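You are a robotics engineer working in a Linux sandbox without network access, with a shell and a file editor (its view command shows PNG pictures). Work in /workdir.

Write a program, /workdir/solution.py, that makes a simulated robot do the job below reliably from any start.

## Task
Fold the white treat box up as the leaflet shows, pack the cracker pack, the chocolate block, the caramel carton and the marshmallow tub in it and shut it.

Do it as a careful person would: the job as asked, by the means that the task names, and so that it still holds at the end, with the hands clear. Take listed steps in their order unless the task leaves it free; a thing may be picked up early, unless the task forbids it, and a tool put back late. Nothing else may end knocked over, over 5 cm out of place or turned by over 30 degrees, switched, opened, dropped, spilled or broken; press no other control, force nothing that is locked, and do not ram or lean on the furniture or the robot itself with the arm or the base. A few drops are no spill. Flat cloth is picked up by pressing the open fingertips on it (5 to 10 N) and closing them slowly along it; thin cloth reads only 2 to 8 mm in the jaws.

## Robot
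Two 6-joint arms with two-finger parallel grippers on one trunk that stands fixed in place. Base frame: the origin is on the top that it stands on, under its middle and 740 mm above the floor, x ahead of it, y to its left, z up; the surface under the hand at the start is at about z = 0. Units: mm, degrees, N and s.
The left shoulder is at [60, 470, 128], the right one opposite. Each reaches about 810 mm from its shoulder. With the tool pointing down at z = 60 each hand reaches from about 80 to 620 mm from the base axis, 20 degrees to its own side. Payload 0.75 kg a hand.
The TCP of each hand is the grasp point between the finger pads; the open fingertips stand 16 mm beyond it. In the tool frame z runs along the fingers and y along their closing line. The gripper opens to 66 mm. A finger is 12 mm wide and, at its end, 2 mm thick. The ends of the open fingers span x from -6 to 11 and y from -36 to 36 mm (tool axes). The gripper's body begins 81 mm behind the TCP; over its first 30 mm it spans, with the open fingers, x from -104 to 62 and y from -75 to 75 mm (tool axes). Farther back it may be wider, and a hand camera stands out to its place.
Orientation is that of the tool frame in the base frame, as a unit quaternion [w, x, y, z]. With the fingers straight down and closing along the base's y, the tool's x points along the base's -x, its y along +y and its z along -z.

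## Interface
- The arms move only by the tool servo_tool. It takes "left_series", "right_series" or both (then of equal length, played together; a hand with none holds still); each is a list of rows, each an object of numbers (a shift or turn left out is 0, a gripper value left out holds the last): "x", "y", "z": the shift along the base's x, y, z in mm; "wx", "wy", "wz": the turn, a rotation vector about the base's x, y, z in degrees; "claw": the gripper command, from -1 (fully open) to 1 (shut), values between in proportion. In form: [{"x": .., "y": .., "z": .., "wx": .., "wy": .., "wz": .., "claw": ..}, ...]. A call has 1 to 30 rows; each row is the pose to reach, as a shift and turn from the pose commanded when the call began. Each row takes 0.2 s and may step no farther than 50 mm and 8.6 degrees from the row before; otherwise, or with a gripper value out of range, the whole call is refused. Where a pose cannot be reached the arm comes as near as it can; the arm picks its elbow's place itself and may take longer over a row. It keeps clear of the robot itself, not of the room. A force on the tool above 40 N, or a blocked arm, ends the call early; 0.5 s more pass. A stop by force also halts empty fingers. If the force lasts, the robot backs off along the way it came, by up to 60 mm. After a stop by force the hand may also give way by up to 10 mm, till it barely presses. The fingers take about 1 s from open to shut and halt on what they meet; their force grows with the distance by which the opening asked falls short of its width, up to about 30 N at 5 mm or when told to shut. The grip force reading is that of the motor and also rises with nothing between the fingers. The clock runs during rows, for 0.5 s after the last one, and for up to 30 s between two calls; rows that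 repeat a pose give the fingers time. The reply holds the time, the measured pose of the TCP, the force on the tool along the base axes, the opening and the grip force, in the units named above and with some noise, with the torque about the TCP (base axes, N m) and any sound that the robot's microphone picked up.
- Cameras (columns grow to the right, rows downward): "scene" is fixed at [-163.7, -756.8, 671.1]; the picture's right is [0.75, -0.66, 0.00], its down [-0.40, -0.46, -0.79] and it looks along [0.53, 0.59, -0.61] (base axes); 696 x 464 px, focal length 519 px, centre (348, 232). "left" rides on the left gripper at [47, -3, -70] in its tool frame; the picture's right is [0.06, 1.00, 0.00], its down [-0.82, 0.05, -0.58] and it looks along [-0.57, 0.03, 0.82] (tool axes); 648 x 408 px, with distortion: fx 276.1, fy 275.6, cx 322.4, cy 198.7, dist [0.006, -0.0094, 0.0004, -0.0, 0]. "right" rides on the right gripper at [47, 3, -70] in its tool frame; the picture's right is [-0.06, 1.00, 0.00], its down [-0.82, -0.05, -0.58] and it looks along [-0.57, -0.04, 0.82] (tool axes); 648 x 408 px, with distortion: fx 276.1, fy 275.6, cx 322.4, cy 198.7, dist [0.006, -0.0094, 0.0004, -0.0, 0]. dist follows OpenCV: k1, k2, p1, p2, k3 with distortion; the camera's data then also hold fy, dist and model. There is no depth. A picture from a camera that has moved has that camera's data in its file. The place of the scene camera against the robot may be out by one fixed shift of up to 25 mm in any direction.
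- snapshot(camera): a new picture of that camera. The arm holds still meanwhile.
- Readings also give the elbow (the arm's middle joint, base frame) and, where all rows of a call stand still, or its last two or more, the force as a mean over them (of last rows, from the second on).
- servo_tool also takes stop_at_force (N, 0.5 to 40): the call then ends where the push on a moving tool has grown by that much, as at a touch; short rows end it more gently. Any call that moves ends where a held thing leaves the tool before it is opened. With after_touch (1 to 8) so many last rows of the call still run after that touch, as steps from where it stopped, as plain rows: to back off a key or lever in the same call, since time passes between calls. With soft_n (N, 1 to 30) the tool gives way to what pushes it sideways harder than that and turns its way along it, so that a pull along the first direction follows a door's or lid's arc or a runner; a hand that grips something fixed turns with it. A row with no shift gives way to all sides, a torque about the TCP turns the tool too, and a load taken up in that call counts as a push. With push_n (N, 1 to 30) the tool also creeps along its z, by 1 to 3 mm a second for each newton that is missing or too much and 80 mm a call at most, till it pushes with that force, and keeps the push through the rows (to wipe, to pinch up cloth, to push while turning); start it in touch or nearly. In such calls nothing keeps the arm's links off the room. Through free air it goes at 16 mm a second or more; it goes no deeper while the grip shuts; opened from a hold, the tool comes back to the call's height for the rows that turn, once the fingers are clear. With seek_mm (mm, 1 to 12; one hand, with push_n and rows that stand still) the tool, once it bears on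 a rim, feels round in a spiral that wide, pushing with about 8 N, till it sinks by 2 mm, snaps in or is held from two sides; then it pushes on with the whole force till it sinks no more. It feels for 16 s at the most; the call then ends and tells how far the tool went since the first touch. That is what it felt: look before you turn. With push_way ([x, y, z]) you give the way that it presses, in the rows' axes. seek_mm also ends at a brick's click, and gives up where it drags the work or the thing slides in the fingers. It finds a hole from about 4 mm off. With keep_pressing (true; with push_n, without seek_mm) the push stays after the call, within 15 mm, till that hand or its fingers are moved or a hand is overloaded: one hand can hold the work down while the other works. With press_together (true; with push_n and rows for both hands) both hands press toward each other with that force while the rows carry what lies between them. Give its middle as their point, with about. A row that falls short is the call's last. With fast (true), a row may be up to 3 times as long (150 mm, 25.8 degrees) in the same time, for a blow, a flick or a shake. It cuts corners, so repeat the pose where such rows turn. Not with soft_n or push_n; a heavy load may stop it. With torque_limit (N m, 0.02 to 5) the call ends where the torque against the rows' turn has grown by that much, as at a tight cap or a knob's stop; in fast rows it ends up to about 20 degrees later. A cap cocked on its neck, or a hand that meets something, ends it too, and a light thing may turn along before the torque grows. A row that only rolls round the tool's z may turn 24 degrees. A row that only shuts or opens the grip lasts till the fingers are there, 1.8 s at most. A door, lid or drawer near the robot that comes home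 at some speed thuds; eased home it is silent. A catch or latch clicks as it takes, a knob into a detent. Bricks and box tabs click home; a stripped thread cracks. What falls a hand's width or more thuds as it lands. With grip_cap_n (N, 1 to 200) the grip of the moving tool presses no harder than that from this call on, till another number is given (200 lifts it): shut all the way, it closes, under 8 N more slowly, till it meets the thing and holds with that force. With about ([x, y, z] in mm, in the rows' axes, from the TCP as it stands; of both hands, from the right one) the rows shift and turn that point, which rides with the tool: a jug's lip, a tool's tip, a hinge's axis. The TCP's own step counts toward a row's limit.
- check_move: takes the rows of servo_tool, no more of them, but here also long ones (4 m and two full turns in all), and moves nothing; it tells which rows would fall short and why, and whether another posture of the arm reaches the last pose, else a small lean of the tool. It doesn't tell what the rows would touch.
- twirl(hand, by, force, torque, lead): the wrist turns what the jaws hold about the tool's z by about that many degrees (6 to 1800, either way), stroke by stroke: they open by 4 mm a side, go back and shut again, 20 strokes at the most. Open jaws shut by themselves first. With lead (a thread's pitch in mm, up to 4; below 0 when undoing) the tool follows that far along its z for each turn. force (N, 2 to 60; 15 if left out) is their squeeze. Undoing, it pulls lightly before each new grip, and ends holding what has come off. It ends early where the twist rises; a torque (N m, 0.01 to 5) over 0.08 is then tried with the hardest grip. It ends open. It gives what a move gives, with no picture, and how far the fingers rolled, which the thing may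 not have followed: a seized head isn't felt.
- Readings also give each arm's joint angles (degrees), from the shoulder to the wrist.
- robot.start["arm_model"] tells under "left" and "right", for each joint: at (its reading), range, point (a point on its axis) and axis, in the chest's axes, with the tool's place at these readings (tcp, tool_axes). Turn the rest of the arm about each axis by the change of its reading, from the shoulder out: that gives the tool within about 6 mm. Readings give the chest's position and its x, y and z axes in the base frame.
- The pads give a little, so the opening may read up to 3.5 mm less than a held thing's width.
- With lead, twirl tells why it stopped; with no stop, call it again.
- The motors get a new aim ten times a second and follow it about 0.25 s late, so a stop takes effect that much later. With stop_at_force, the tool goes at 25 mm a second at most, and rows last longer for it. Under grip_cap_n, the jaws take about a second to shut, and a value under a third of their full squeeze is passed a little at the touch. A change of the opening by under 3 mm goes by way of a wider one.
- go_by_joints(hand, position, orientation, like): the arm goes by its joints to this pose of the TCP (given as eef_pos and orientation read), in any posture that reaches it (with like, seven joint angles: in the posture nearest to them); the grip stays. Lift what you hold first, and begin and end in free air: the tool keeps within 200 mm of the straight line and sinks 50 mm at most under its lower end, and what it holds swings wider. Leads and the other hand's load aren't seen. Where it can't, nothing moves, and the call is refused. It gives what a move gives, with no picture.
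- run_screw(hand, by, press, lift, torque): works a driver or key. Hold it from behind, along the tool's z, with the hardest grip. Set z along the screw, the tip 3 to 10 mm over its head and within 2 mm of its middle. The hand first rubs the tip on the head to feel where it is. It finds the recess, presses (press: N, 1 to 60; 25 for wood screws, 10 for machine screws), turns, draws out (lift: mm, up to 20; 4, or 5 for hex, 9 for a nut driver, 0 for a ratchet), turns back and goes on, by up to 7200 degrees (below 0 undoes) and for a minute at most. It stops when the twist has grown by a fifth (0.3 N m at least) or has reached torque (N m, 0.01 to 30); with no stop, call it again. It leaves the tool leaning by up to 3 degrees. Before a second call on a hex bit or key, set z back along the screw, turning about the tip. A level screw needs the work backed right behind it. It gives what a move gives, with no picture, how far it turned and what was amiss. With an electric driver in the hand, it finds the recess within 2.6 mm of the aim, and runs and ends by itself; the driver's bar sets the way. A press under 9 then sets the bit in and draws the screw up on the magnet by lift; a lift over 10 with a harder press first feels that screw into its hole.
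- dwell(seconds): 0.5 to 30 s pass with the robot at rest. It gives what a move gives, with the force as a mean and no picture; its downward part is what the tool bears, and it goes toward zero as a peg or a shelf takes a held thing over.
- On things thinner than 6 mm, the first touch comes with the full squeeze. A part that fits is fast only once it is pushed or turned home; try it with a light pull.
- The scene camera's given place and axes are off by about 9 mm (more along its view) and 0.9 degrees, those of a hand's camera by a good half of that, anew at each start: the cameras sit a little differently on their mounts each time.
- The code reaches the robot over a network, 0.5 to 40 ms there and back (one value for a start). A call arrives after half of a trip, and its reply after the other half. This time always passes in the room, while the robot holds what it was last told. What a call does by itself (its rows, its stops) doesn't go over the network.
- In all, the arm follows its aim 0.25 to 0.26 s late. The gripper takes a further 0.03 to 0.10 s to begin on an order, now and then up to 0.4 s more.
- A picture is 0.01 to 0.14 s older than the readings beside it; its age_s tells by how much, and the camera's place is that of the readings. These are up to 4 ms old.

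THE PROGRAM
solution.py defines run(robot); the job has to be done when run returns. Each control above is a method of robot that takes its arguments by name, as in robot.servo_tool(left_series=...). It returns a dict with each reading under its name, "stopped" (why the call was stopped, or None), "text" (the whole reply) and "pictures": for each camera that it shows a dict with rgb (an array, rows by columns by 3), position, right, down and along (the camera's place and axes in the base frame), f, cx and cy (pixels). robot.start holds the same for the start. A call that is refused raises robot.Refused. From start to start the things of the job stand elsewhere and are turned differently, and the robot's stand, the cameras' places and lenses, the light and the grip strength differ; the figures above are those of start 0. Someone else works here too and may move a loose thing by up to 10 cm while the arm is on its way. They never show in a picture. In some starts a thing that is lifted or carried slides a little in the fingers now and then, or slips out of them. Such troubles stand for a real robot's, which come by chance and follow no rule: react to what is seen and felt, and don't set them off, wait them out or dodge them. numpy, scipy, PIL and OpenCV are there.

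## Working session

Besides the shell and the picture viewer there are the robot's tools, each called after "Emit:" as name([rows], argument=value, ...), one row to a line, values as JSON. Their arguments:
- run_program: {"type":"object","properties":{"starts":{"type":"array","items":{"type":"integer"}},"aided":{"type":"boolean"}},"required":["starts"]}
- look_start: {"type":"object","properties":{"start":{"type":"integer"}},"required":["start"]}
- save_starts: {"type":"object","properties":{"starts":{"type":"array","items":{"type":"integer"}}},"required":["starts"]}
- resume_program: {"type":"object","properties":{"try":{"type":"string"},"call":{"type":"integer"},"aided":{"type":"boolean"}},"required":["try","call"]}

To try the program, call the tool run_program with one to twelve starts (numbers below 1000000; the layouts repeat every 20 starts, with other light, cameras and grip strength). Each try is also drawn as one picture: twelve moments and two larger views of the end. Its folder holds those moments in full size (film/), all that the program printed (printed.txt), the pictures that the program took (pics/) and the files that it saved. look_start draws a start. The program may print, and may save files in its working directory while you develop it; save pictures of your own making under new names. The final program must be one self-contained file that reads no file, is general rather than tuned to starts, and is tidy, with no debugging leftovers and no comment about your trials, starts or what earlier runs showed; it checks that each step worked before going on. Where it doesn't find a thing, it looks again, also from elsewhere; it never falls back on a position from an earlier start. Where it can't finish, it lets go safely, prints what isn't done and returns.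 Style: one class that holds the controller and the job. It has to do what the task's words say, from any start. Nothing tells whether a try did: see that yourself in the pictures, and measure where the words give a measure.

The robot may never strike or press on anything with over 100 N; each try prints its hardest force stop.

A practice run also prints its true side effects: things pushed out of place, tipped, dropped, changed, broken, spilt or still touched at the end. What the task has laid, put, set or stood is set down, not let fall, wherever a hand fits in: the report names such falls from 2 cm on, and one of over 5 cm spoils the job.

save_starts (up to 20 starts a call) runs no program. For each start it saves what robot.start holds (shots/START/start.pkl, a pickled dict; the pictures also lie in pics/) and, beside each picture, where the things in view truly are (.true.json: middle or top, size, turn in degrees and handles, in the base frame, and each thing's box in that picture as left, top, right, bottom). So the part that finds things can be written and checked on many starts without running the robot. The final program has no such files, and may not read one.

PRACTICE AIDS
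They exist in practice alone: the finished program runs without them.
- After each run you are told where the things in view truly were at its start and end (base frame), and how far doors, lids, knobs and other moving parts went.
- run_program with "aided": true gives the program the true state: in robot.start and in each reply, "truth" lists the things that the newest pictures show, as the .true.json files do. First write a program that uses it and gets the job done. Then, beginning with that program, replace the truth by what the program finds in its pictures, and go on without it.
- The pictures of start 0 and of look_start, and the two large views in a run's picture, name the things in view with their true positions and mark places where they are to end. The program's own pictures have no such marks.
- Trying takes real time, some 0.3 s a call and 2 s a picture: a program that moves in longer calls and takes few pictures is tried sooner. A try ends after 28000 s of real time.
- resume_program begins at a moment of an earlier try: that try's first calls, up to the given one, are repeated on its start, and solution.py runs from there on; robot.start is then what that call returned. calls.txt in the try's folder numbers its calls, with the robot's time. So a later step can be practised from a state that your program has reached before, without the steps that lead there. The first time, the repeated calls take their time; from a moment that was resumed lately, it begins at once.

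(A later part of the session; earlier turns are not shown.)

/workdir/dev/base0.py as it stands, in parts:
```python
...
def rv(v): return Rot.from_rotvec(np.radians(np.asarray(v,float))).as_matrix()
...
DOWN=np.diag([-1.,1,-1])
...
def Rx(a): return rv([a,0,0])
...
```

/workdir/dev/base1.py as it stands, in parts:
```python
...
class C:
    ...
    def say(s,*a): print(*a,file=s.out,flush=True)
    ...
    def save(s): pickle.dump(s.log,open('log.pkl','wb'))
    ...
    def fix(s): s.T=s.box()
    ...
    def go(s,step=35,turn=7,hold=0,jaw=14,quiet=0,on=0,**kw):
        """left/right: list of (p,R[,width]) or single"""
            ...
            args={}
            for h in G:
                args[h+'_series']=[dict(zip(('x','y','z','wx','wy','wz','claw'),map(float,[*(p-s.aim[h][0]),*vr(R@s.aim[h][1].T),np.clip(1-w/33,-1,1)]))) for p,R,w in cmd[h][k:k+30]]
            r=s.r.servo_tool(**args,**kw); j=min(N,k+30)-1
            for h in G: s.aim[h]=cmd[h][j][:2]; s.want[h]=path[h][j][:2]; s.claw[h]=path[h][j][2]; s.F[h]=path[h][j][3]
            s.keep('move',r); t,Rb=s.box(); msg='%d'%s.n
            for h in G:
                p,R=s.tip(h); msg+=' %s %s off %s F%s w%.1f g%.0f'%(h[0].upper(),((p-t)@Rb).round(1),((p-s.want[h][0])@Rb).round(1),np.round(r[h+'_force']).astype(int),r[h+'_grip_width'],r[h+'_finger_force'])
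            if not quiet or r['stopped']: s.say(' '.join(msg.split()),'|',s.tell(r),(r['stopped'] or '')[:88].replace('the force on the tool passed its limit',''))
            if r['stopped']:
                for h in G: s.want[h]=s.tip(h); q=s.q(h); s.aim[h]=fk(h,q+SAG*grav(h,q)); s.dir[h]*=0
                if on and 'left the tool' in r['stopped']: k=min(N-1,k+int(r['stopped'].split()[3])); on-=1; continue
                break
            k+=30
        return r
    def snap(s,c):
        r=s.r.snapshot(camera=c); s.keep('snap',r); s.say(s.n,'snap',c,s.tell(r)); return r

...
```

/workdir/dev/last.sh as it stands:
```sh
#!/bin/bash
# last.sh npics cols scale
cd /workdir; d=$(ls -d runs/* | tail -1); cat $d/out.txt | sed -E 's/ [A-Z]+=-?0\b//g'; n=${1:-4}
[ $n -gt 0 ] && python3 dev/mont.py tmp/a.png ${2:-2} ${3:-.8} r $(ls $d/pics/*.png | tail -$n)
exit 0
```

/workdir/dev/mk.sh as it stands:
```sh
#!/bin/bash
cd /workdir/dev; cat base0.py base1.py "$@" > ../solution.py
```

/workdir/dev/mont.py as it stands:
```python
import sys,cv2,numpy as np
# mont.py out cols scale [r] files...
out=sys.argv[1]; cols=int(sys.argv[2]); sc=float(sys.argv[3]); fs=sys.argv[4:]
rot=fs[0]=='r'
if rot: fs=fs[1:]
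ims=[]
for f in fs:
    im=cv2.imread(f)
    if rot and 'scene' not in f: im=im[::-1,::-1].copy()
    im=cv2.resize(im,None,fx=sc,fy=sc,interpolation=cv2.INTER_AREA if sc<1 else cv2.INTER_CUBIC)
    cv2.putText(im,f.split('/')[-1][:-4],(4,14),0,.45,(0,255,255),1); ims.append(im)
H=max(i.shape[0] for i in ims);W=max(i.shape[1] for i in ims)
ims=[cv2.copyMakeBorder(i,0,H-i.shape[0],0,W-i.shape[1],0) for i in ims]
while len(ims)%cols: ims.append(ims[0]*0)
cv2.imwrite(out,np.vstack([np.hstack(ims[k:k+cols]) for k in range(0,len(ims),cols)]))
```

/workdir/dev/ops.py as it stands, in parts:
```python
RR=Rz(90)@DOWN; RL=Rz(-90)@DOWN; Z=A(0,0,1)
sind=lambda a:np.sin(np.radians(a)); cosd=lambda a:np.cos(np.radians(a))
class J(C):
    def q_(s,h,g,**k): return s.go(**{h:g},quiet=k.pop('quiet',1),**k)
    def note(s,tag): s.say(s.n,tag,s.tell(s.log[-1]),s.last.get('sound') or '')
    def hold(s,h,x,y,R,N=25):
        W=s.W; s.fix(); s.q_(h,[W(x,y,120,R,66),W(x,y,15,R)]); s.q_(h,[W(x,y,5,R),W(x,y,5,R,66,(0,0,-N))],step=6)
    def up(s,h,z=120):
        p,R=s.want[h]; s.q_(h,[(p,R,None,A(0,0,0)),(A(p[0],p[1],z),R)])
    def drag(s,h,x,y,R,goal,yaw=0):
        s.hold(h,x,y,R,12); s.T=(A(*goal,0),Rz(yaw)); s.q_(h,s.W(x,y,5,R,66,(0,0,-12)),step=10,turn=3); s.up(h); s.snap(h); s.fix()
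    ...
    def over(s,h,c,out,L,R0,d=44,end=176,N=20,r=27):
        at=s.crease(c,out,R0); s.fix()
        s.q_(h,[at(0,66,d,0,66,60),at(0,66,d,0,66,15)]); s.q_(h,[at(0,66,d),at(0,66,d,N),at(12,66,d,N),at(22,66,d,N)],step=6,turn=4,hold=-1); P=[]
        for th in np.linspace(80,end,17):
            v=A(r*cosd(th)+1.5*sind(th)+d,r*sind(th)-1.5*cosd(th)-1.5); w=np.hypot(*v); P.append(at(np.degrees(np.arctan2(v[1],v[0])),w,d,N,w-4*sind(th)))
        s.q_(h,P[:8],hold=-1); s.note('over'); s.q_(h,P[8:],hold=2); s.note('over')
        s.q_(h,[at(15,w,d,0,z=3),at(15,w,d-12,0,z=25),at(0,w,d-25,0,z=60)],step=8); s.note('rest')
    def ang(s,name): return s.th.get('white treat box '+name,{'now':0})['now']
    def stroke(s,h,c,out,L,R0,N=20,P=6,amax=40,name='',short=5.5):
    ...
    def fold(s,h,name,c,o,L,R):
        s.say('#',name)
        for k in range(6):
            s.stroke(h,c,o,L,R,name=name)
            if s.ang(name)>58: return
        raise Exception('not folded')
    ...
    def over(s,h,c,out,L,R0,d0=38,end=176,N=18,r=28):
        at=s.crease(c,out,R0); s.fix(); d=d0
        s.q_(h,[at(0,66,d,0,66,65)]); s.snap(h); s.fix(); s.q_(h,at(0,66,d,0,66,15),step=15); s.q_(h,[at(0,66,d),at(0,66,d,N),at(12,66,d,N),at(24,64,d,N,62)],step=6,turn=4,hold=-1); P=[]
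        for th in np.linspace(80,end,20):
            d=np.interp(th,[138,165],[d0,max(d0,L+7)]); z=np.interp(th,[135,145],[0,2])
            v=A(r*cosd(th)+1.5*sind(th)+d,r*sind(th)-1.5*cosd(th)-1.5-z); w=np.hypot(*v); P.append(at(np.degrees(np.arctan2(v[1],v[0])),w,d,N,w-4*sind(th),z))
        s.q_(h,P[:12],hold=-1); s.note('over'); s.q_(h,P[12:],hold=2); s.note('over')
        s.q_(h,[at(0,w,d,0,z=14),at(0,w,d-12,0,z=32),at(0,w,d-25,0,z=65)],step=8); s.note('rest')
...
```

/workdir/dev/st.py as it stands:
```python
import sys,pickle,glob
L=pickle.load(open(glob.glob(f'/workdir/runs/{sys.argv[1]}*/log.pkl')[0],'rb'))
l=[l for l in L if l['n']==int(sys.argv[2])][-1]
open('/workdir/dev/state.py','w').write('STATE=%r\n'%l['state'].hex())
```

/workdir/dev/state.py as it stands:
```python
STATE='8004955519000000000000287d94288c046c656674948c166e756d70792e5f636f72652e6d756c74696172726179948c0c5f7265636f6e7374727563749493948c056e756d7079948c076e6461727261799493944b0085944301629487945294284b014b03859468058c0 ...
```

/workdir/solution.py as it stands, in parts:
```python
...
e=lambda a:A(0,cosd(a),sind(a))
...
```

Emit:
resume_program(try="028_start10", call=141, aided=true)

```text
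start 10: the program ran to its end; ended at 289 s after 17 calls; force stops 0; side effects: treat box inner is still touched; treat box back is still touched; picture: runs/030_start10/film.png
truly, at the start (base frame, mm): white treat box middle [231.0, -58.0, 2.0], turned 179.0 degrees; cracker pack middle [262.0, 212.0, 15.0], turned -36.0 degrees; white treat box inside top [231.0, -59.0, 3.0], turned 179.0 degrees; chocolate block middle [365.0, 211.0, 10.0], turned -32.0 degrees; caramel carton middle [356.0, 350.0, 15.0], turned -102.0 degrees; marshmallow tub middle [55.0, 145.0, 18.0], turned 95.0 degrees; white treat box lid flap middle [228.0, -405.0, 2.0], turned to 0.0 degrees (shut 90.0, open 0.0); white treat box left lid wing middle [335.0, -298.0, 2.0], turned to 0.0 degrees (shut 90.0, open 0.0); coconut collar middle [350.0, 440.0, 15.0], turned -90.0 degrees; top shoot middle [460.0, 477.0, 29.0], turned -90.0 degrees; large trunk ring middle [375.0, 545.0, 8.0], turned -90.0 degrees; white treat box lid middle [229.0, -294.0, 2.0], turned to 0.0 degrees (shut 90.0, open 0.0); small coconut middle [460.0, 529.0, 21.0], turned -90.0 degrees; medium trunk ring middle [290.0, 545.0, 8.0], turned -90.0 degrees; palm crown middle [230.0, 440.0, 13.0], turned -90.0 degrees; small coconut middle [460.0, 581.0, 21.0], turned -90.0 degrees
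truly, at the end (base frame, mm): white treat box middle [238.0, -93.0, 2.0], turned 178.0 degrees; cracker pack middle [262.0, 212.0, 15.0], turned -36.0 degrees; white treat box inside top [238.0, -95.0, 3.0], turned 178.0 degrees; chocolate block middle [365.0, 211.0, 10.0], turned -32.0 degrees; caramel carton middle [356.0, 350.0, 15.0], turned -102.0 degrees; marshmallow tub middle [55.0, 145.0, 18.0], turned 95.0 degrees; white treat box front wall middle [241.0, 4.0, 26.0], turned to 89.8 degrees (shut 90.0, open 0.0); white treat box inner wall middle [241.0, -8.0, 32.0], turned to 118.4 degrees (shut 90.0, open 0.0); white treat box back wall middle [235.0, -214.0, 1.0], turned to 0.1 degrees (shut 90.0, open 0.0); white treat box wall top middle [241.0, 1.0, 52.0], turned to 44.7 degrees (shut 90.0, open 0.0); white treat box right front ear middle [178.0, 2.0, 27.0], turned to 89.6 degrees (shut 90.0, open 0.0); white treat box left front ear middle [304.0, -1.0, 27.0], turned to 89.6 degrees (shut 90.0, open 0.0); white treat box left back ear middle [333.0, -215.0, 25.0], turned to -11.3 degrees (shut 90.0, open 0.0); white treat box right back ear middle [132.0, -208.0, 25.0], turned to -22.5 degrees (shut 90.0, open 0.0); white treat box lid middle [232.0, -329.0, 2.0], turned to 0.2 degrees (shut 90.0, open 0.0); white treat box right side middle [146.0, -91.0, 26.0], turned to 87.5 degrees (shut 90.0, open 0.0)
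truly, parts that move: white treat box lid flap turns from 90 (shut) to 0 (open) degrees: 0 at the start, 0 to 0 on the way, 0 at the end; white treat box left lid wing turns from 90 (shut) to 0 (open) degrees: 0 at the start, 0 to 0 on the way, 0 at the end; white treat box lid turns from 90 (shut) to 0 (open) degrees: 0 at the start, 0 to 0.2 on the way, 0.2 at the end; white treat box back wall turns from 90 (shut) to 0 (open) degrees: 0.5 at the start, 0 to 1.3 on the way, 0.1 at the end; white treat box right front ear turns from 90 (shut) to 0 (open) degrees: 73.3 at the start, 73 to 98.3 on the way, 89.6 at the end; white treat box left back ear turns from 90 (shut) to 0 (open) degrees: -11.1 at the start, -11.3 to -11.1 on the way, -11.3 at the end; white treat box right back ear turns from 90 (shut) to 0 (open) degrees: -22.5 at the start, -22.5 to -22.5 on the way, -22.5 at the end; white treat box front wall turns from 90 (shut) to 0 (open) degrees: 0.2 at the start, -0.2 to 91.4 on the way, 89.8 at the end
```

```bash
cd /workdir/dev; ./last.sh 3 3 .6
```

```text
142 L [-0.4 65.7 90. ] off [-0.4 -2.4 5.8] F[0 0 8] w65.9 g0 | box [238, -93, 1] 178 t0 RS=82 LFE=88 RFE=89 FW=85 WT=6 IW=32 LBE=-11 RBE=-22 
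143 L [-0.5 52.3 80.5] off [-0.5 -3.6 3.4] F[-3 10 7] w65.6 g0 | box [238, -93, 1] 178 t0 LFE=93 RFE=94 FW=91 WT=13 IW=43 
144 L [-0.6 46.3 68.7] off [-0.7 0.4 2.4] F[-3 10 14] w65.6 g0 | box [238, -93, 1] 178 t0 RFE=98 WT=22 IW=61 
145 L [-0.5 44.5 60.8] off [-0.5 3.9 10.5] F[-7 20 25] w66.0 g0 | box [238, -93, 1] 178 t0 LS=79 IW=70 
146 L [-0.6 44.9 54. ] off [-0.6 2.1 22. ] F[-8 20 28] w66.0 g0 | box [238, -93, 1] 178 t0 IW=80 
147 snap right box [238, -93, 1] 178 t0 
148 rest box [238, -93, 1] 178 t0 LFE=80 RFE=80 FW=50 WT=9 IW=40 
150 up box [238, -93, 1] 178 t0 LFE=93 RFE=94 FW=91 WT=18 IW=65 
151 L [ 1.7 85.2 49. ] off [1.7 4.6 5.9] F[-1 6 17] w33.6 g0 | box [238, -93, 1] 178 t0 IW=89 
152 L [ 2.3 80.8 38.8] off [ 2.3 -1. 10.4] F[ 1 -4 19] w33.0 g1 | box [238, -93, 1] 178 t0 LS=82 WT=21 IW=101 
153 L [ 2.5 81.9 33.2] off [ 2.5 -3.6 16.2] F[ 3 -7 27] w30.1 g22 | box [238, -93, 1] 178 t0 LFE=90 RFE=90 WT=23 IW=109 
154 L [ 2.3 86.1 28.9] off [ 2.3 -6.7 20.8] F[ 1 -3 18] w21.7 g22 | box [238, -93, 1] 178 t0 LS=85 WT=32 IW=116 
155 L [ 2. 91.9 22.9] off [ 2. -0.9 14.7] F[-2 9 18] w9.4 g21 | box [238, -93, 1] 178 t0 WT=53 IW=123 
155 shut box [238, -93, 1] 178 t0  
156 snap right box [238, -93, 1] 178 t0 
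157 L [-0.8 92.5 12.3] off [-0.9 -0.3 4.1] F[-2 4 -2] w31.0 g2 | box [238, -93, 2] 178 t0 RS=88 WT=45 IW=118 
158 snap right box [238, -93, 2] 178 t0 
```

```bash
cd /workdir/dev; cat > angs.py <<'E'
import sys,pickle,glob
PARTS=['left side','right side','left front ear','right front ear','front wall','wall top','inner wall','left back ear','right back ear','back wall','lid','left lid wing','right lid wing','lid flap']
SHORT='LS RS LFE RFE FW WT IW LBE RBE BW LID LW RW FL'.split()
L=pickle.load(open(glob.glob(f'/workdir/runs/{sys.argv[1]}*/log.pkl')[0],'rb')); keys=sys.argv[2].split(','); old=None
for l in L:
    th={t['name']:t for t in l.get('truth',[])}
    v=[th.get('white treat box '+PARTS[SHORT.index(k)],{}).get('now') for k in keys]
    if v!=old: print(l['n'],l.get('t'),v)
    old=v
E
python3 angs.py 028 FW,WT,IW,LS,RS; echo; python3 angs.py 029 FW,WT,IW,LS,RS; for i in 024 025 026; do echo $i; python3 angs.py $i FW,WT,IW | tail -22; done
```

```text
115 217.7 [0.2, -0.0, -0.0, 81.8, 84.3]
124 231.8 [-0.2, 2.7, 1.4, 81.8, 84.3]
125 233.8 [-0.2, 9.8, 14.6, 81.8, 84.3]
126 235.5 [-0.2, 10.4, 33.5, 81.8, 84.3]
127 237.5 [-0.1, 0.0, 11.6, 81.8, 84.3]
132 242.9 [-0.1, 0.8, 11.6, 81.8, 84.3]
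133 244.6 [-0.1, 0.8, 12.2, 81.8, 84.3]
134 246.6 [-0.2, 8.5, 28.3, 81.8, 84.3]
135 249.0 [-0.2, 8.9, 48.3, 81.8, 84.3]
136 251.0 [-0.1, 0.3, 21.0, 81.8, 84.3]
139 255.8 [-0.1, 0.3, 21.0, 81.8, None]
141 263.5 [80.8, 7.4, 33.5, 78.1, 82.1]
142 267.1 [91.0, 13.8, 87.9, 79.6, 82.0]
143 271.3 [48.0, 2.9, 43.7, 80.1, None]
147 275.3 [85.6, 5.3, 56.9, 78.6, None]
148 277.4 [89.6, 10.4, 87.7, None, 80.7]
149 279.5 [90.4, 15.0, 105.8, 82.2, None]
150 281.6 [89.5, 17.0, 114.0, 83.6, None]
151 283.1 [89.6, 23.1, 118.0, 84.8, None]
152 285.3 [90.2, 31.8, 123.5, 86.4, None]
153 None [90.2, 31.9, 123.6, 86.4, None]
154 287.1 [89.2, 23.5, 121.1, None, 86.7]
155 288.8 [50.5, 12.7, 69.9, 84.7, None]

143 271.3 [48.0, 2.9, 43.7, 80.1, None]
145 275.0 [82.0, 5.1, 56.2, 78.6, None]
146 276.9 [86.7, 10.4, 88.5, 79.1, None]
147 279.0 [89.7, 14.2, 111.9, 83.1, None]
148 280.9 [89.6, 20.0, 116.2, 84.3, None]
149 282.7 [89.6, 29.6, 118.4, 85.7, None]
150 284.0 [90.4, 41.0, 124.3, 86.9, None]
151 285.6 [90.6, 56.7, 122.1, 87.5, None]
152 None [90.6, 56.8, 122.0, 87.5, None]
153 287.4 [90.5, 60.0, 119.5, 87.8, None]
154 None [90.5, 60.0, 119.4, 87.8, None]
155 289.4 [89.9, 49.8, 118.2, None, 87.8]
024
99 172.8 [-0.0, 0.1, 7.9]
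101 180.5 [87.4, 7.6, 18.0]
102 184.1 [104.1, 34.6, 30.0]
103 188.2 [54.3, 16.3, 13.4]
107 192.2 [95.7, 20.9, 16.2]
108 194.3 [100.8, 36.0, 29.6]
109 196.4 [100.7, 37.8, 32.2]
110 197.9 [100.6, 38.0, 34.5]
111 199.5 [95.8, 46.6, 31.6]
112 201.0 [97.5, 51.7, 25.6]
114 202.2 [96.4, 53.5, 25.2]
115 203.7 [56.4, 26.3, 16.4]
025
73 126.5 [0.1, -0.1, -0.1]
86 153.8 [0.2, -0.1, -0.1]
87 156.8 [0.1, -0.1, -0.0]
88 159.1 [0.1, None, -0.0]
90 162.6 [0.1, -0.0, -0.0]
93 168.7 [-0.3, 0.5, 1.2]
94 170.1 [0.0, 0.0, 0.9]
97 176.0 [-7.8, 3.3, 3.0]
98 177.6 [-0.6, 0.7, 1.0]
107 191.7 [-0.2, 2.5, 2.0]
108 193.7 [-0.3, 9.1, 16.6]
109 195.4 [-0.3, 8.7, 36.8]
110 197.6 [-0.1, -0.0, 13.7]
116 208.3 [2.1, 4.2, 19.7]
117 212.8 [-0.9, None, 15.2]
119 214.4 [-0.9, 0.6, 15.2]
026
73 126.5 [0.1, -0.1, -0.1]
85 155.2 [0.1, -0.0, -0.0]
86 157.8 [0.1, None, -0.0]
88 161.2 [0.1, -0.0, -0.0]
```

```bash
cd /workdir/dev; python3 - <<'E'
import re
s=open('ops.py').read()
head,*ms=re.split(r'(?=^    def )',s,flags=re.M)
d={}
for m in ms: d[re.match(r'    def (\w+)',m).group(1)]=m
for k in ('scoop','roll','front','ear'): d.pop(k)
open('ops.py','w').write(head.replace('class J','e=lambda a:A(0,cosd(a),sind(a)); HL=Rx(-30)@RL; HR=Rx(30)@RR\nclass J')+''.join(d.values()))
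E
cat >> ops.py <<'E'
    def ear(s,h,sx,sy,R0):
        W=s.W; s.fix(); c=A(sx*91.5,sy*93.3,0)
        def at(th,o=0,z=15,cl=None):
            R=rv(A(-sy*np.interp(th,[0,60,110,170],[10,20,20,5]),sx*np.interp(th,[20,100],[26,0]),0)); r=np.interp(th,[0,90,150],[44,36,38])
            o=o+np.interp(th,[0,45,90,135,175],[3.5,7,8,6,2.5]); T=c+r*A(-sx*sind(th),sy*cosd(th),0)+o*A(sx*cosd(th),sy*sind(th),0)+Z*z
            w=58 if th<100 else np.interp(th,[100,140],[108,93])-sx*T[0]
            return W(*(T+R@A(sx*w/2,0,0)),R@R0,w if cl is None else cl)
        s.q_(h,[at(0,35,90),at(0,22)])
        s.q_(h,[at(t) for t in range(0,91,10)],step=9,hold=-1); s.note('ear')
        s.q_(h,[at(t) for t in range(100,171,10)]+[at(172,cl=8)],step=9,hold=2,quiet=0)
        s.q_(h,[at(150,cl=36),at(130),at(105),at(105,z=80)]); s.note('rest')
    def front(s,h,R0):
        W=s.W; s.fix()
        def tip(T,a,F=Z*0): return W(*(T-e(a)*33),Rx(a)@R0,66,F)
        def at(f,ph,r,a,F): return tip(A(0,96.5,1.5)+47.9*e(f)+r*e(f+ph),a,F*e(f+ph+90))
        s.q_(h,[tip(A(0,208,60),-35),tip(A(0,208,14),-35)])
        s.q_(h,[tip(A(0,208,3),-35),tip(A(0,192,3),-35)]+[at(f,12,np.interp(f,[30,80],[40,20]),-35,np.interp(f,[30,80],[3,6])) for f in range(6,92,5)],step=9,hold=-1,quiet=0)
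        for ps in (range(18,41,6),range(46,71,6),range(76,101,6),range(106,125,6)):
            s.q_(h,[at(91,p,np.interp(p,[30,130],[21,25]),np.interp(p,[10,130],[-35,0]),17) for p in ps],hold=-1,quiet=0)
        s.snap('right')
        s.q_(h,[at(90,90,27,0,0),at(90,30,27,-10,0),at(90,-30,35,-10,0),tip(A(0,150,100),-5),tip(A(0,160,140),0)],step=10); s.note('rest')
    def roll(s,h,R):
        W=s.W; s.fix()
        def at(f,ph,r,w=None,F=0,D=0,z=0):
            T=A(0,96.5,1.5+z)+47.9*e(f)+r*e(f+ph); w=w or min(56,98-T[1])
            return W(*(T+A(0,w/2,0)),R,w,F*e(f+ph+90)-Z*D)
        s.q_(h,[at(45,20,40,56,z=50),at(45,20,36,56)])
        s.q_(h,[at(f,70,34,56,4) for f in range(46,93,6)],hold=-1); s.note('up')
        for bs in (range(76,125,6),range(126,145,6),range(148,169,4)):
            s.q_(h,[at(91,b,np.interp(b,[80,160],[36,42]),56 if b<90 else None,8 if b<130 else 0,D=0 if b<130 else 8) for b in bs],hold=-1,quiet=0)
        s.q_(h,(s.want[h][0],R,0),hold=3,quiet=0); s.note('shut'); s.snap('right')
        s.q_(h,(s.want[h][0],R,30,Z*0),hold=2,quiet=0);  s.snap('right')
E
python3 st.py 027 100; cat > e9.py <<'E'
def run(robot):
    b=J(robot,STATE); W=b.W
    try:
        b.hold('right',0,-80,HR,15); b.q_('left',W(0,160,120,RL,58))
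        for sx in (1,-1): b.ear('left',sx,1,RL)
        b.snap('right'); b.up('right',40); b.q_('left',W(0,170,120,DOWN,66))
        for k in range(5):
            b.stroke('left',(0,147),(0,1),50.3,DOWN,name='inner wall',short=7)
            if b.ang('inner wall')+b.ang('wall top')>8: break
        b.hold('right',0,-105,HR,20)
        b.front('left',DOWN); b.roll('left',DOWN)
    finally: b.save()
E
./mk.sh state.py ops.py e9.py; python3 dry.py 10 027 100
```

```text
104 {'xmax': 451}
105 {'xmax': 435}
108 {'pole': 5}
109 {'pole': 8}
dry ok
```

```bash
cd /workdir/dev; sed -i 's/w=58 if th<100 else np.interp(th,\[100,140\],\[108,93\])-sx\*T\[0\]/w=max(4,np.interp(th,[100,140],[104,93])-sx*T[0])/' ops.py; sed -i 's/RL,58/RL,4/' e9.py; ./mk.sh state.py ops.py e9.py; python3 dry.py 10 027 100
```

```text
dry ok
```

Emit:
resume_program(try="027_start10", call=100, aided=true)

```text
start 10: the program ran to its end; ended at 272 s after 44 calls; force stops 2, the hardest at 42 N; side effects: treat box roll is still touched; treat box inner is still touched; picture: runs/031_start10/film.png
truly, at the start (base frame, mm): white treat box middle [231.0, -58.0, 2.0], turned 179.0 degrees; cracker pack middle [262.0, 212.0, 15.0], turned -36.0 degrees; white treat box inside top [231.0, -59.0, 3.0], turned 179.0 degrees; chocolate block middle [365.0, 211.0, 10.0], turned -32.0 degrees; caramel carton middle [356.0, 350.0, 15.0], turned -102.0 degrees; marshmallow tub middle [55.0, 145.0, 18.0], turned 95.0 degrees; white treat box lid flap middle [228.0, -405.0, 2.0], turned to 0.0 degrees (shut 90.0, open 0.0); white treat box left lid wing middle [335.0, -298.0, 2.0], turned to 0.0 degrees (shut 90.0, open 0.0); coconut collar middle [350.0, 440.0, 15.0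], turned -90.0 degrees; top shoot middle [460.0, 477.0, 29.0], turned -90.0 degrees; large trunk ring middle [375.0, 545.0, 8.0], turned -90.0 degrees; white treat box lid middle [229.0, -294.0, 2.0], turned to 0.0 degrees (shut 90.0, open 0.0); small coconut middle [460.0, 529.0, 21.0], turned -90.0 degrees; medium trunk ring middle [290.0, 545.0, 8.0], turned -90.0 degrees; palm crown middle [230.0, 440.0, 13.0], turned -90.0 degrees; small coconut middle [460.0, 581.0, 21.0], turned -90.0 degrees
truly, at the end (base frame, mm): white treat box middle [240.0, -231.0, 2.0], turned 178.0 degrees; cracker pack middle [262.0, 212.0, 15.0], turned -36.0 degrees; white treat box inside top [240.0, -233.0, 3.0], turned 178.0 degrees; chocolate block middle [365.0, 211.0, 10.0], turned -32.0 degrees; caramel carton middle [356.0, 350.0, 15.0], turned -102.0 degrees; marshmallow tub middle [55.0, 145.0, 18.0], turned 95.0 degrees; white treat box inner wall middle [246.0, -64.0, 21.0], turned to 45.1 degrees (shut 90.0, open 0.0); white treat box wall top middle [245.0, -83.0, 3.0], turned to 1.4 degrees (shut 90.0, open 0.0); white treat box front wall middle [245.0, -111.0, 2.0], turned to 1.9 degrees (shut 90.0, open 0.0); white treat box right front ear middle [181.0, -136.0, 26.0], turned to 90.0 degrees (shut 90.0, open 0.0); white treat box right side middle [148.0, -228.0, 26.0], turned to 88.2 degrees (shut 90.0, open 0.0); white treat box left front ear middle [308.0, -140.0, 28.0], turned to 90.3 degrees (shut 90.0, open 0.0); white treat box left side middle [334.0, -234.0, 26.0], turned to 85.0 degrees (shut 90.0, open 0.0); white treat box back wall middle [236.0, -352.0, 2.0], turned to -0.1 degrees (shut 90.0, open 0.0); white treat box right back ear middle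 [133.0, -346.0, 25.0], turned to -23.1 degrees (shut 90.0, open 0.0); white treat box left back ear middle [335.0, -354.0, 25.0], turned to -11.3 degrees (shut 90.0, open 0.0)
truly, parts that move: white treat box lid flap turns from 90 (shut) to 0 (open) degrees: 0 at the start, 0 to 0 on the way, 0 at the end; white treat box left lid wing turns from 90 (shut) to 0 (open) degrees: 0 at the start, 0 to 0.1 on the way, 0.1 at the end; white treat box lid turns from 90 (shut) to 0 (open) degrees: 0 at the start, -0.6 to 0 on the way, -0 at the end; white treat box left side turns from 90 (shut) to 0 (open) degrees: 78 at the start, 78 to 149.1 on the way, 85 at the end; white treat box left front ear turns from 90 (shut) to 0 (open) degrees: -0.7 at the start, -29 to 172 on the way, 90.3 at the end; white treat box left back ear turns from 90 (shut) to 0 (open) degrees: -0.6 at the start, -29.4 to -0.6 on the way, -11.3 at the end; white treat box front wall turns from 90 (shut) to 0 (open) degrees: 0.1 at the start, -0.2 to 67.7 on the way, 1.9 at the end; white treat box wall top turns from 90 (shut) to 0 (open) degrees: -0 at the start, -0 to 11.5 on the way, 1.4 at the end
```

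```bash
cd /workdir/dev; ./last.sh 4 2 .7
```

```text
105 ear box [236, -81, 1] 179 t0 LS=92 RS=88 LFE=81 LBE=-11 RBE=-23 
106 L [90.2 61.4 16. ] off [2.3 5.5 1. ] F[-1 4 -2] w7.9 g3 | box [237, -81, 1] 179 t0 LS=87 LFE=172 
107 rest box [237, -81, 1] 179 t0 LS=83 LFE=92 
109 ear box [237, -81, 1] 179 t0 RS=92 RFE=79 
110 L [-89.7 59.5 15. ] off [-1.1 3.9 0. ] F[ 1 -3 0] w7.5 g3 | box [237, -81, 2] 179 t0 RFE=172 
111 rest box [237, -81, 1] 179 t0 RS=85 RFE=91 
112 snap right box [237, -81, 1] 179 t0 
116 snap left box [237, -81, 2] 179 t0 
125 1 w53.7 g14 N22 | 12 w49.4 g13 N20 | 38 w47.8 g13 N22 rest 14 box [237, -89, 2] 179 t0 IW=14 
127 R [ 1.5 -108.2 6.9] off [ 2.5 -1.3 1.9] F[-2 -1 1] w65.4 g1 | box [239, -87, 2] 179 t0  stopped in row 7 (right hand):  at 42 N (the readi
129 L [ -0.7 180.8 20.5] off [ -0.7 116.7 -67.3] F[ 3 -4 3] w66.0 g0 | box [239, -87, 2] 179 t0  stopped in row 5 (left hand):  at 40 N (the readin
130 L [-5.6 77.2 68.4] off [ -6.2 0.4 -13.1] F[-4 14 -1] w66.0 g0 | box [237, -110, 11] 179 t6 LS=88 RS=89 FW=68 BW=5 
131 L [-4.8 86.1 41. ] off [ -4.2 8.7 -25.7] F[-3 13 0] w66.0 g0 | box [238, -121, 3] 178 t1 LS=85 FW=58 BW=1 
132 L [ -4.6 112.3 20.9] off [ -0.5 13.9 -29. ] F[-4 13 0] w66.0 g0 | box [240, -145, 2] 178 t0 FW=45 
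133 L [ -2.5 127.2 9.5] off [ 3.2 16.4 -26.7] F[-5 15 0] w66.0 g0 | box [241, -155, 2] 178 t0 FW=40 
134 snap right box [241, -155, 2] 178 t0 
135 rest box [241, -159, 2] 178 t0 FW=36 IW=16 
137 up box [240, -203, 2] 177 t0  
138 L [ -2.6 158.9 17.1] off [ 0.8 5.2 -9.8] F[ 8 -22 3] w34.7 g2 | box [241, -232, 2] 177 t0 FW=17 WT=8 IW=26 
139 L [ -2.5 161.2 9.3] off [ 0.5 3. -6.7] F[ 7 -23 3] w27.1 g4 | box [241, -232, 2] 178 t0 FW=6 WT=11 IW=37 
140 L [ -2.9 156.1 7.8] off [-1.6 -1.4 -0.4] F[-3 8 0] w12.9 g4 | box [238, -223, 2] 177 t0 FW=4 IW=58 stopped in row 6 (left hand): the held thing left the tool; the commanded pose is now th
141 L [ -2. 151.8 3.5] off [-0.8 -0.5 -4.3] F[ 5 -16 10] w4.2 g3 | box [238, -220, 2] 178 t0 WT=8 IW=75 
141 shut box [238, -220, 2] 178 t0  
142 snap right box [238, -220, 2] 178 t0 
143 L [ -2.9 165. 5.1] off [ 0.1 1.2 -2.7] F[-5 12 -1] w30.1 g0 | box [240, -231, 2] 178 t0 WT=1 IW=45 
144 snap right box [240, -231, 2] 178 t0 
```

```bash
cd /workdir/dev; python3 - <<'E'
import pickle,glob
for r in ['031','027','026','025']:
  L=pickle.load(open(glob.glob(f'/workdir/runs/{r}*/log.pkl')[0],'rb'))
  for l in L:
    if l.get('stopped'): print(r,l['n'],l['stopped'])
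print(L[3]['text'])
E
grep -n -A1 "^127\|^129" /workdir/runs/031*/calls.txt | cut -c1-600; head -c 600 /workdir/runs/031*/calls.txt
```

```text
031 127 stopped in row 7 (right hand): the force on the tool passed its limit at 42 N (the readings are from after the stop); the commanded pose is now the measured one
031 129 stopped in row 5 (left hand): the force on the tool passed its limit at 40 N (the readings are from after the stop); the commanded pose is now the measured one
031 140 stopped in row 6 (left hand): the held thing left the tool; the commanded pose is now the measured one
027 130 stopped in row 7 (right hand): the force on the tool passed its limit at 43 N (the readings are from after the stop); the commanded pose is now the measured one
027 132 stopped in row 5 (left hand): the force on the tool passed its limit at 40 N (the readings are from after the stop); the commanded pose is now the measured one
025 78 stopped in row 13 (right hand): the held thing left the tool; the commanded pose is now the measured one
025 79 stopped in row 2 (right hand): the held thing left the tool; the commanded pose is now the measured one
025 97 stopped in row 16 (left hand): the force on the tool passed its limit at 40 N (the readings are from after the stop); the commanded pose is now the measured one
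025 115 stopped in row 5 (left hand): the force on the tool passed its limit at 40 N (the readings are from after the stop); the commanded pose is now the measured one
025 116 stopped in row 7 (right hand): the force on the tool passed its limit at 40 N (the readings are from after the stop); the commanded pose is now the measured one
t: 129.2
left_eef_pos: [235.2, 230.3, 164.2]
left_orientation: [0.187, 0.7, 0.666, -0.174]
left_force: [-0.3, -0.3, -0.2]
left_torque: [-0.02, -0.02, 0.01]
left_grip_width: 66.0
left_finger_force: 0.2
left_joint angles: [39.0, -23.0, 0.0, 130.4, 27.4, 55.8, -66.1]
left_elbow: [10.9, 509.0, 427.0]
right_eef_pos: [154.7, -32.7, 31.9]
right_orientation: [0.004, -0.693, 0.721, -0.013]
right_force: [-0.2, -1.1, 1.3]
right_torque: [0.08, 0.09, -0.02]
right_grip_width: 66.0
right_finger_force: 0.0
right_joint angles: [78.4, 25.8, 0.0, 92.2, -1.7, 62.6, -8.7]
right_elbow: [97.0, -290.1, 371.8]
right joints allow a turn about the tool's z of: [180.0, -160.0]
chest position: [0.0, 0.0, 128.0]
chest axes: [[1.0, 0.0, 0.0], [0.0, 1.0, 0.0], [0.0, 0.0, 1.0]]
stops so far: 2, the hardest at 41 N
127:127 244.9 s servo_tool
128-128 247.2 s servo_tool
129:129 248.6 s servo_tool
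130-130 250.5 s servo_tool
1 3.6 s servo_tool
2 5.1 s servo_tool
3 6.7 s servo_tool
4 8.4 s servo_tool
5 10.3 s servo_tool
6 10.3 s snapshot
7 11.9 s servo_tool
8 11.9 s snapshot
9 13.1 s servo_tool
10 14.6 s servo_tool
11 15.8 s servo_tool
12 17.1 s servo_tool
13 19.8 s servo_tool
14 22.1 s servo_tool
15 24.7 s servo_tool
16 26.9 s servo_tool
17 28.0 s servo_tool
18 29.0 s servo_tool
19 29.0 s snapshot
20 30.1 s servo_tool
21 32.3 s servo_tool
22 33.8 s servo_tool
23 36.0 s servo_tool
24 38.8 s servo_tool
25 40.9 s servo_tool
26 42.0 s servo_tool
27 43.0 s servo_tool
28 43.0 s snapshot
29 44.2 s servo_tool
30 46.3 s se
```

```bash
cd /workdir/dev; cat > dedup.py <<'E'
import re,sys
s=open('ops.py').read()
head,*ms=re.split(r'(?=^    def )',s,flags=re.M)
d={}
for m in ms: d[re.match(r'    def (\w+)',m).group(1)]=m
for k in sys.argv[1:]: d.pop(k)
open('ops.py','w').write(head+''.join(d.values()))
E
cat >> ops.py <<'E'
    def hold(s,h,x,y,R,N=25):
        W=s.W; s.fix(); s.q_(h,[W(x,y,120,R,66),W(x,y,15,R)]); s.q_(h,W(x,y,6,R),step=6); s.q_(h,W(x,y,6,R,66,(0,0,-N)),quiet=0)
    def front(s,h,R0):
        W=s.W; s.fix()
        def tip(T,a,F=Z*0): return W(*(T-e(a)*33),Rx(a)@R0,66,F)
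        def at(f,ph,r,a,F): return tip(A(0,96.5,1.5)+47.9*e(f)+r*e(f+ph),a,F*e(f+ph+90))
        s.q_(h,[tip(A(0,208,60),-38),tip(A(0,208,14),-38)])
        s.q_(h,[tip(A(0,208,4.5),-38),tip(A(0,192,4.5),-38)]+[at(f,10,36,-38,3) for f in range(4,85,5)],step=9,hold=-1,quiet=0)
        s.q_(h,[at(60,10,36,-35,0),at(40,10,36,-35,0),tip(A(0,190,95),-30)],step=15); s.note('rest')
    def roll(s,h,R):
        W=s.W; s.fix()
        def at(f,ph,r,F=0,D=0,w=None):
            T=A(0,96.5,1.5)+47.9*e(f)+r*e(f+ph); a=np.interp(ph,[20,80,140],[-33,-20,0]); w=w or max(6,np.interp(ph,[110,145],[108,98])-T[1])/cosd(a)
            return W(*(T+e(a)*w/2),Rx(a)@R,w,F*e(f+ph+90)-Z*D)
        s.q_(h,[at(45,-25,70),at(45,-40,35),at(48,-5,22)])
        s.q_(h,[at(f,10,22,4) for f in range(52,93,6)],hold=-1); s.note('up')
        for ps in (range(16,41,6),range(46,71,6),range(76,101,6),range(106,125,6),range(130,145,6),range(148,169,4)):
            s.q_(h,[at(91,p,np.interp(p,[20,110,160],[21,24,42]),np.interp(p,[110,140],[17,0]),np.interp(p,[30,70,120,140],[6,0,0,10])) for p in ps],hold=-1,quiet=0)
        s.q_(h,(s.want[h][0],R,0),hold=3,quiet=0); s.note('shut'); s.snap('right')
        s.q_(h,(s.want[h][0],R,30,Z*0),hold=2,quiet=0);  s.snap('right')
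E
python3 dedup.py; python3 st.py 031 125; cat > e9.py <<'E'
def run(robot):
    b=J(robot,STATE); W=b.W
    try:
        b.hold('right',0,-35,Rx(35)@RR,20)
        b.front('left',DOWN); b.roll('left',DOWN)
    finally: b.save()
E
./mk.sh state.py ops.py e9.py; python3 dry.py 10 031 125
```

```text
138 {'gap': 13}
dry ok
```

Emit:
resume_program(try="031_start10", call=125, aided=true)

```text
start 10: the program ran to its end; ended at 274 s after 18 calls; force stops 0; side effects: treat box is still touched; treat box inner is still touched; picture: runs/032_start10/film.png
truly, at the start (base frame, mm): white treat box middle [231.0, -58.0, 2.0], turned 179.0 degrees; cracker pack middle [262.0, 212.0, 15.0], turned -36.0 degrees; white treat box inside top [231.0, -59.0, 3.0], turned 179.0 degrees; chocolate block middle [365.0, 211.0, 10.0], turned -32.0 degrees; caramel carton middle [356.0, 350.0, 15.0], turned -102.0 degrees; marshmallow tub middle [55.0, 145.0, 18.0], turned 95.0 degrees; white treat box lid flap middle [228.0, -405.0, 2.0], turned to 0.0 degrees (shut 90.0, open 0.0); white treat box left lid wing middle [335.0, -298.0, 2.0], turned to 0.0 degrees (shut 90.0, open 0.0); coconut collar middle [350.0, 440.0, 15.0], turned -90.0 degrees; top shoot middle [460.0, 477.0, 29.0], turned -90.0 degrees; large trunk ring middle [375.0, 545.0, 8.0], turned -90.0 degrees; white treat box lid middle [229.0, -294.0, 2.0], turned to 0.0 degrees (shut 90.0, open 0.0); small coconut middle [460.0, 529.0, 21.0], turned -90.0 degrees; medium trunk ring middle [290.0, 545.0, 8.0], turned -90.0 degrees; palm crown middle [230.0, 440.0, 13.0], turned -90.0 degrees; small coconut middle [460.0, 581.0, 21.0], turned -90.0 degrees
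truly, at the end (base frame, mm): white treat box middle [238.0, -86.0, 1.0], turned 179.0 degrees; cracker pack middle [262.0, 212.0, 15.0], turned -36.0 degrees; white treat box inside top [238.0, -87.0, 3.0], turned 179.0 degrees; chocolate block middle [365.0, 211.0, 10.0], turned -32.0 degrees; caramel carton middle [356.0, 350.0, 15.0], turned -102.0 degrees; marshmallow tub middle [55.0, 145.0, 18.0], turned 95.0 degrees; white treat box front wall middle [240.0, 12.0, 26.0], turned to 88.5 degrees (shut 90.0, open 0.0); white treat box inner wall middle [239.0, -2.0, 28.0], turned to 77.2 degrees (shut 90.0, open 0.0); white treat box wall top middle [239.0, 9.0, 50.0], turned to 85.4 degrees (shut 90.0, open 0.0); white treat box right front ear middle [177.0, 9.0, 26.0], turned to 89.5 degrees (shut 90.0, open 0.0); white treat box left front ear middle [302.0, 7.0, 26.0], turned to 89.5 degrees (shut 90.0, open 0.0); white treat box back wall middle [235.0, -206.0, 2.0], turned to 0.2 degrees (shut 90.0, open 0.0); white treat box left side middle [329.0, -87.0, 26.0], turned to 89.4 degrees (shut 90.0, open 0.0); white treat box right side middle [146.0, -84.0, 26.0], turned to 89.8 degrees (shut 90.0, open 0.0); white treat box left back ear middle [332.0, -207.0, 25.0], turned to -11.1 degrees (shut 90.0, open 0.0); white treat box right back ear middle [134.0, -202.0, 25.0], turned to -22.5 degrees (shut 90.0, open 0.0)
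truly, parts that move: white treat box lid flap turns from 90 (shut) to 0 (open) degrees: 0 at the start, 0 to 0 on the way, 0 at the end; white treat box left lid wing turns from 90 (shut) to 0 (open) degrees: 0 at the start, 0 to 0.1 on the way, 0.1 at the end; white treat box lid turns from 90 (shut) to 0 (open) degrees: 0 at the start, -0.6 to 0 on the way, -0.6 at the end; white treat box right side turns from 90 (shut) to 0 (open) degrees: 88.1 at the start, 84.6 to 91.9 on the way, 89.8 at the end; white treat box right front ear turns from 90 (shut) to 0 (open) degrees: -22.6 at the start, -22.6 to 172 on the way, 89.5 at the end; white treat box front wall turns from 90 (shut) to 0 (open) degrees: 0.3 at the start, -0.2 to 91.5 on the way, 88.5 at the end; white treat box wall top turns from 90 (shut) to 0 (open) degrees: -0 at the start, -0 to 95.6 on the way, 85.4 at the end; white treat box right back ear turns from 90 (shut) to 0 (open) degrees: -22.6 at the start, -22.6 to -22.5 on the way, -22.5 at the end
```

```bash
cd /workdir/dev; ./last.sh 2 2 .7
```

```text
128 R [ 1.9 -38.3 7.5] off [ 2.8 -0.4 1.5] F[ 0 -3 28] w65.1 g0 | box [238, -86, 1] 179 t0 LS=83 RS=85 LFE=91 RFE=91 IW=14 LBE=-11 RBE=-22 
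130 L [ 0.2 74.7 107.8] off [0.6 1.7 2.4] F[-4 11 1] w66.0 g0 | box [238, -86, 1] 179 t0 FW=73 WT=9 IW=28 
131 rest box [238, -86, 1] 179 t0 FW=33 WT=1 IW=16 
133 up box [238, -86, 1] 179 t0 FW=88 WT=4 IW=18 
134 L [-0.5 91.5 55.8] off [-0.7 -3. -2.7] F[-1 6 10] w31.3 g2 | box [238, -86, 1] 179 t0 LFE=101 RFE=106 FW=92 WT=27 IW=36 
135 L [-0.8 91.8 42.9] off [-1. 0.9 -7. ] F[0 3 9] w37.9 g3 | box [238, -86, 1] 179 t0 LS=86 LFE=96 RFE=95 WT=67 
136 L [-2.6 97.4 24.5] off [ -2.8 7.4 -16.2] F[-2 4 4] w37.9 g2 | box [238, -86, 1] 179 t0 LS=90 RS=90 LFE=90 RFE=90 FW=89 WT=94 IW=64 
137 L [-2.3 94.4 21.1] off [ -2.5 6.7 -10.1] F[-3 4 2] w33.5 g2 | box [238, -86, 1] 179 t0  
138 L [-3.3 87.3 15.8] off [-3.5 1. -5.2] F[-3 8 3] w25.3 g1 | box [238, -86, 1] 179 t0  
139 L [-3.4 87.8 15.1] off [-3.6 -4.8 6.9] F[ 4 -13 11] w18.3 g22 | box [238, -86, 1] 179 t0 WT=84 IW=80 
140 L [-3.4 88.2 15.1] off [-3.6 -4.4 6.9] F[ 1 -4 14] w17.6 g21 | box [238, -86, 1] 179 t0 WT=82 IW=84 
140 shut box [238, -86, 1] 179 t0  
141 snap right box [238, -86, 1] 179 t0 
142 L [-3.7 90.3 11.5] off [-3.9 -2.3 3.3] F[ 2 -9 2] w29.9 g1 | box [238, -86, 1] 179 t0 WT=85 IW=77 
143 snap right box [238, -86, 1] 179 t0 
```

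```bash
cd /workdir/dev; python3 st.py 032 138; cat > e9.py <<'E'
def run(robot):
    b=J(robot,STATE); W=b.W
    try:
        b.go(left=W(0,88,16,DOWN,20,(0,0,0)),hold=1)
        b.go(left=W(0,91,18,DOWN,0,(0,0,0)),hold=3,jaw=4)
        b.go(left=W(0,93,18,DOWN,0,(0,0,6)),hold=3); b.say(b.last['text'][:150],[k for k in b.last if 'left' not in k and 'right' not in k])
        b.snap('right')
        b.go(left=W(0,93,14,DOWN,0,(0,0,-10)),hold=3)
        b.go(left=W(0,93,14,DOWN,24,(0,0,0)),hold=3); b.snap('right')
    finally: b.save()
E
./mk.sh state.py ops.py e9.py
```

```text
(no output)
```

Emit:
resume_program(try="032_start10", call=138, aided=true)

```text
start 10: the program ran to its end; ended at 277 s after 7 calls; force stops 0; side effects: treat box is still touched; picture: runs/033_start10/film.png
truly, at the start (base frame, mm): white treat box middle [231.0, -58.0, 2.0], turned 179.0 degrees; cracker pack middle [262.0, 212.0, 15.0], turned -36.0 degrees; white treat box inside top [231.0, -59.0, 3.0], turned 179.0 degrees; chocolate block middle [365.0, 211.0, 10.0], turned -32.0 degrees; caramel carton middle [356.0, 350.0, 15.0], turned -102.0 degrees; marshmallow tub middle [55.0, 145.0, 18.0], turned 95.0 degrees; white treat box lid flap middle [228.0, -405.0, 2.0], turned to 0.0 degrees (shut 90.0, open 0.0); white treat box left lid wing middle [335.0, -298.0, 2.0], turned to 0.0 degrees (shut 90.0, open 0.0); coconut collar middle [350.0, 440.0, 15.0], turned -90.0 degrees; top shoot middle [460.0, 477.0, 29.0], turned -90.0 degrees; large trunk ring middle [375.0, 545.0, 8.0], turned -90.0 degrees; white treat box lid middle [229.0, -294.0, 2.0], turned to 0.0 degrees (shut 90.0, open 0.0); small coconut middle [460.0, 529.0, 21.0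], turned -90.0 degrees; medium trunk ring middle [290.0, 545.0, 8.0], turned -90.0 degrees; palm crown middle [230.0, 440.0, 13.0], turned -90.0 degrees; small coconut middle [460.0, 581.0, 21.0], turned -90.0 degrees
truly, at the end (base frame, mm): white treat box middle [238.0, -86.0, 1.0], turned 179.0 degrees; cracker pack middle [262.0, 212.0, 15.0], turned -36.0 degrees; white treat box inside top [238.0, -87.0, 3.0], turned 179.0 degrees; chocolate block middle [365.0, 211.0, 10.0], turned -32.0 degrees; caramel carton middle [356.0, 350.0, 15.0], turned -102.0 degrees; marshmallow tub middle [55.0, 145.0, 18.0], turned 95.0 degrees; white treat box front wall middle [240.0, 11.0, 26.0], turned to 89.5 degrees (shut 90.0, open 0.0); white treat box inner wall middle [239.0, 4.0, 27.0], turned to 98.2 degrees (shut 90.0, open 0.0); white treat box wall top middle [240.0, 8.0, 50.0], turned to 80.9 degrees (shut 90.0, open 0.0); white treat box right front ear middle [177.0, 9.0, 26.0], turned to 89.6 degrees (shut 90.0, open 0.0); white treat box left front ear middle [302.0, 7.0, 26.0], turned to 89.6 degrees (shut 90.0, open 0.0); white treat box back wall middle [235.0, -206.0, 2.0], turned to 0.2 degrees (shut 90.0, open 0.0); white treat box left side middle [330.0, -87.0, 26.0], turned to 88.8 degrees (shut 90.0, open 0.0); white treat box right side middle [146.0, -84.0, 26.0], turned to 89.4 degrees (shut 90.0, open 0.0); white treat box left back ear middle [333.0, -207.0, 25.0], turned to -11.1 degrees (shut 90.0, open 0.0); white treat box right back ear middle [133.0, -202.0, 25.0], turned to -22.5 degrees (shut 90.0, open 0.0)
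truly, parts that move: white treat box lid flap turns from 90 (shut) to 0 (open) degrees: 0 at the start, 0 to 0 on the way, 0 at the end; white treat box left lid wing turns from 90 (shut) to 0 (open) degrees: 0 at the start, 0 to 0 on the way, 0 at the end; white treat box lid turns from 90 (shut) to 0 (open) degrees: 0 at the start, 0 to 0 on the way, 0 at the end; white treat box back wall turns from 90 (shut) to 0 (open) degrees: 0 at the start, 0 to 0.3 on the way, 0.2 at the end; white treat box inner wall turns from 90 (shut) to 0 (open) degrees: 13.8 at the start, 13.8 to 109.7 on the way, 98.2 at the end; white treat box wall top turns from 90 (shut) to 0 (open) degrees: -0 at the start, -0 to 95.6 on the way, 80.9 at the end; white treat box front wall turns from 90 (shut) to 0 (open) degrees: -0 at the start, -0 to 91.5 on the way, 89.5 at the end; white treat box left back ear turns from 90 (shut) to 0 (open) degrees: -11.1 at the start, -11.1 to -11.1 on the way, -11.1 at the end
```

```bash
cd /workdir/dev; ./last.sh 2 2 .8; python3 - <<'E'
import pickle,glob
L=pickle.load(open(sorted(glob.glob('/workdir/runs/*/log.pkl'))[-1],'rb'))
for l in L:
    for x in l['text'].split('\n'):
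        if 'click' in x or 'sound' in x or 'heard' in x: print(l['n'],x,[k for k in l if 'left' not in k and 'right' not in k])
E
```

```text
139 L [-3.3 86.2 15.3] off [-3.3 -1.8 -0.7] F[ 6 -18 -2] w22.1 g9 | box [238, -86, 1] 179 t0 LS=90 RS=90 LFE=90 RFE=90 FW=89 WT=96 IW=64 LBE=-11 RBE=-22 
140 L [-3. 88.6 16.3] off [-3.4 -2.4 -1.7] F[ 4 -10 -4] w17.1 g17 | box [238, -86, 1] 179 t0 WT=81 IW=86 
141 L [-3.5 92.6 17.6] off [-3.5 -0.4 -0.4] F[ -3 7 -13] w8.6 g13 | box [238, -86, 2] 179 t0 WT=70 IW=110 
t: 273.6
left_eef_pos: [234.5, 4.6, 33.1]
left_orientation: [0.008, 0.028, 1.0, -0.001]
left_force: [-3.3, 7.0, -12.6]
left_torque: [-0.32, -0.29, -0. ['stopped', 'text', 't', 'chest position', 'chest axes', 'stops so far', 'truth', 'pictures']
142 snap right box [238, -86, 2] 179 t0 
143 L [-3.4 92.5 16.3] off [-3.4 -0.5 2.3] F[-4 9 10] w8.7 g14 | box [238, -86, 1] 179 t0 WT=80 IW=100 
144 L [-4.1 94.5 11.8] off [-4.1 1.5 -2.2] F[-1 2 -4] w24.0 g0 | box [238, -86, 1] 179 t0 IW=98 
145 snap right box [238, -86, 1] 179 t0 
143 heard: click, click ['stopped', 'text', 't', 'chest position', 'chest axes', 'heard', 'stops so far', 'truth', 'pictures', 'tag', 'n', 'state']
```

```bash
cd /workdir/dev; sed -i "s/s.last.get('sound')/s.last.get('heard')/" ops.py; sed -i "s/s.say(' '.join(msg.split()),'|',s.tell(r),/s.say(' '.join(msg.split()),'|',s.tell(r),r.get('heard',''),/; s/if not quiet or r\['stopped'\]:/if not quiet or r['stopped'] or r.get('heard'):/" base1.py; python3 st.py 033 145; cat > e9.py <<'E'
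def run(robot):
    b=J(robot,STATE); W=b.W
    try:
        b.up('left'); b.q_('left',W(0,330,150,RL,66)); b.up('right')
        b.drag('right',0,-30,RR,(255,50))
        b.q_('right',W(0,-170,120,RR,4)); b.hold('left',0,50,Rx(-20)@RL,12)
        for sx in (1,-1): b.ear('right',sx,-1,RR)
        b.up('left'); b.q_('left',W(0,130,150,RL,66)); b.q_('right',W(0,-250,100,RR,66))
        for n,sx in (('left',1),('right',-1)):
            b.fold('right',n+' lid wing',(87.6*sx,-250),(sx,0),38.5,RR); b.over('right',n+' lid wing',(87.6*sx,-250),(sx,0),38.5,RR,end=176)
        b.q_('right',W(0,-320,100,DOWN,66))
        b.fold('right','lid flap',(0,-327),(0,-1),41.2,DOWN); b.over('right','lid flap',(0,-327),(0,-1),41.2,DOWN,end=176)
        b.snap('right'); b.snap('scene')
    finally: b.save()
E
./mk.sh state.py ops.py e9.py
```

```text
(no output)
```

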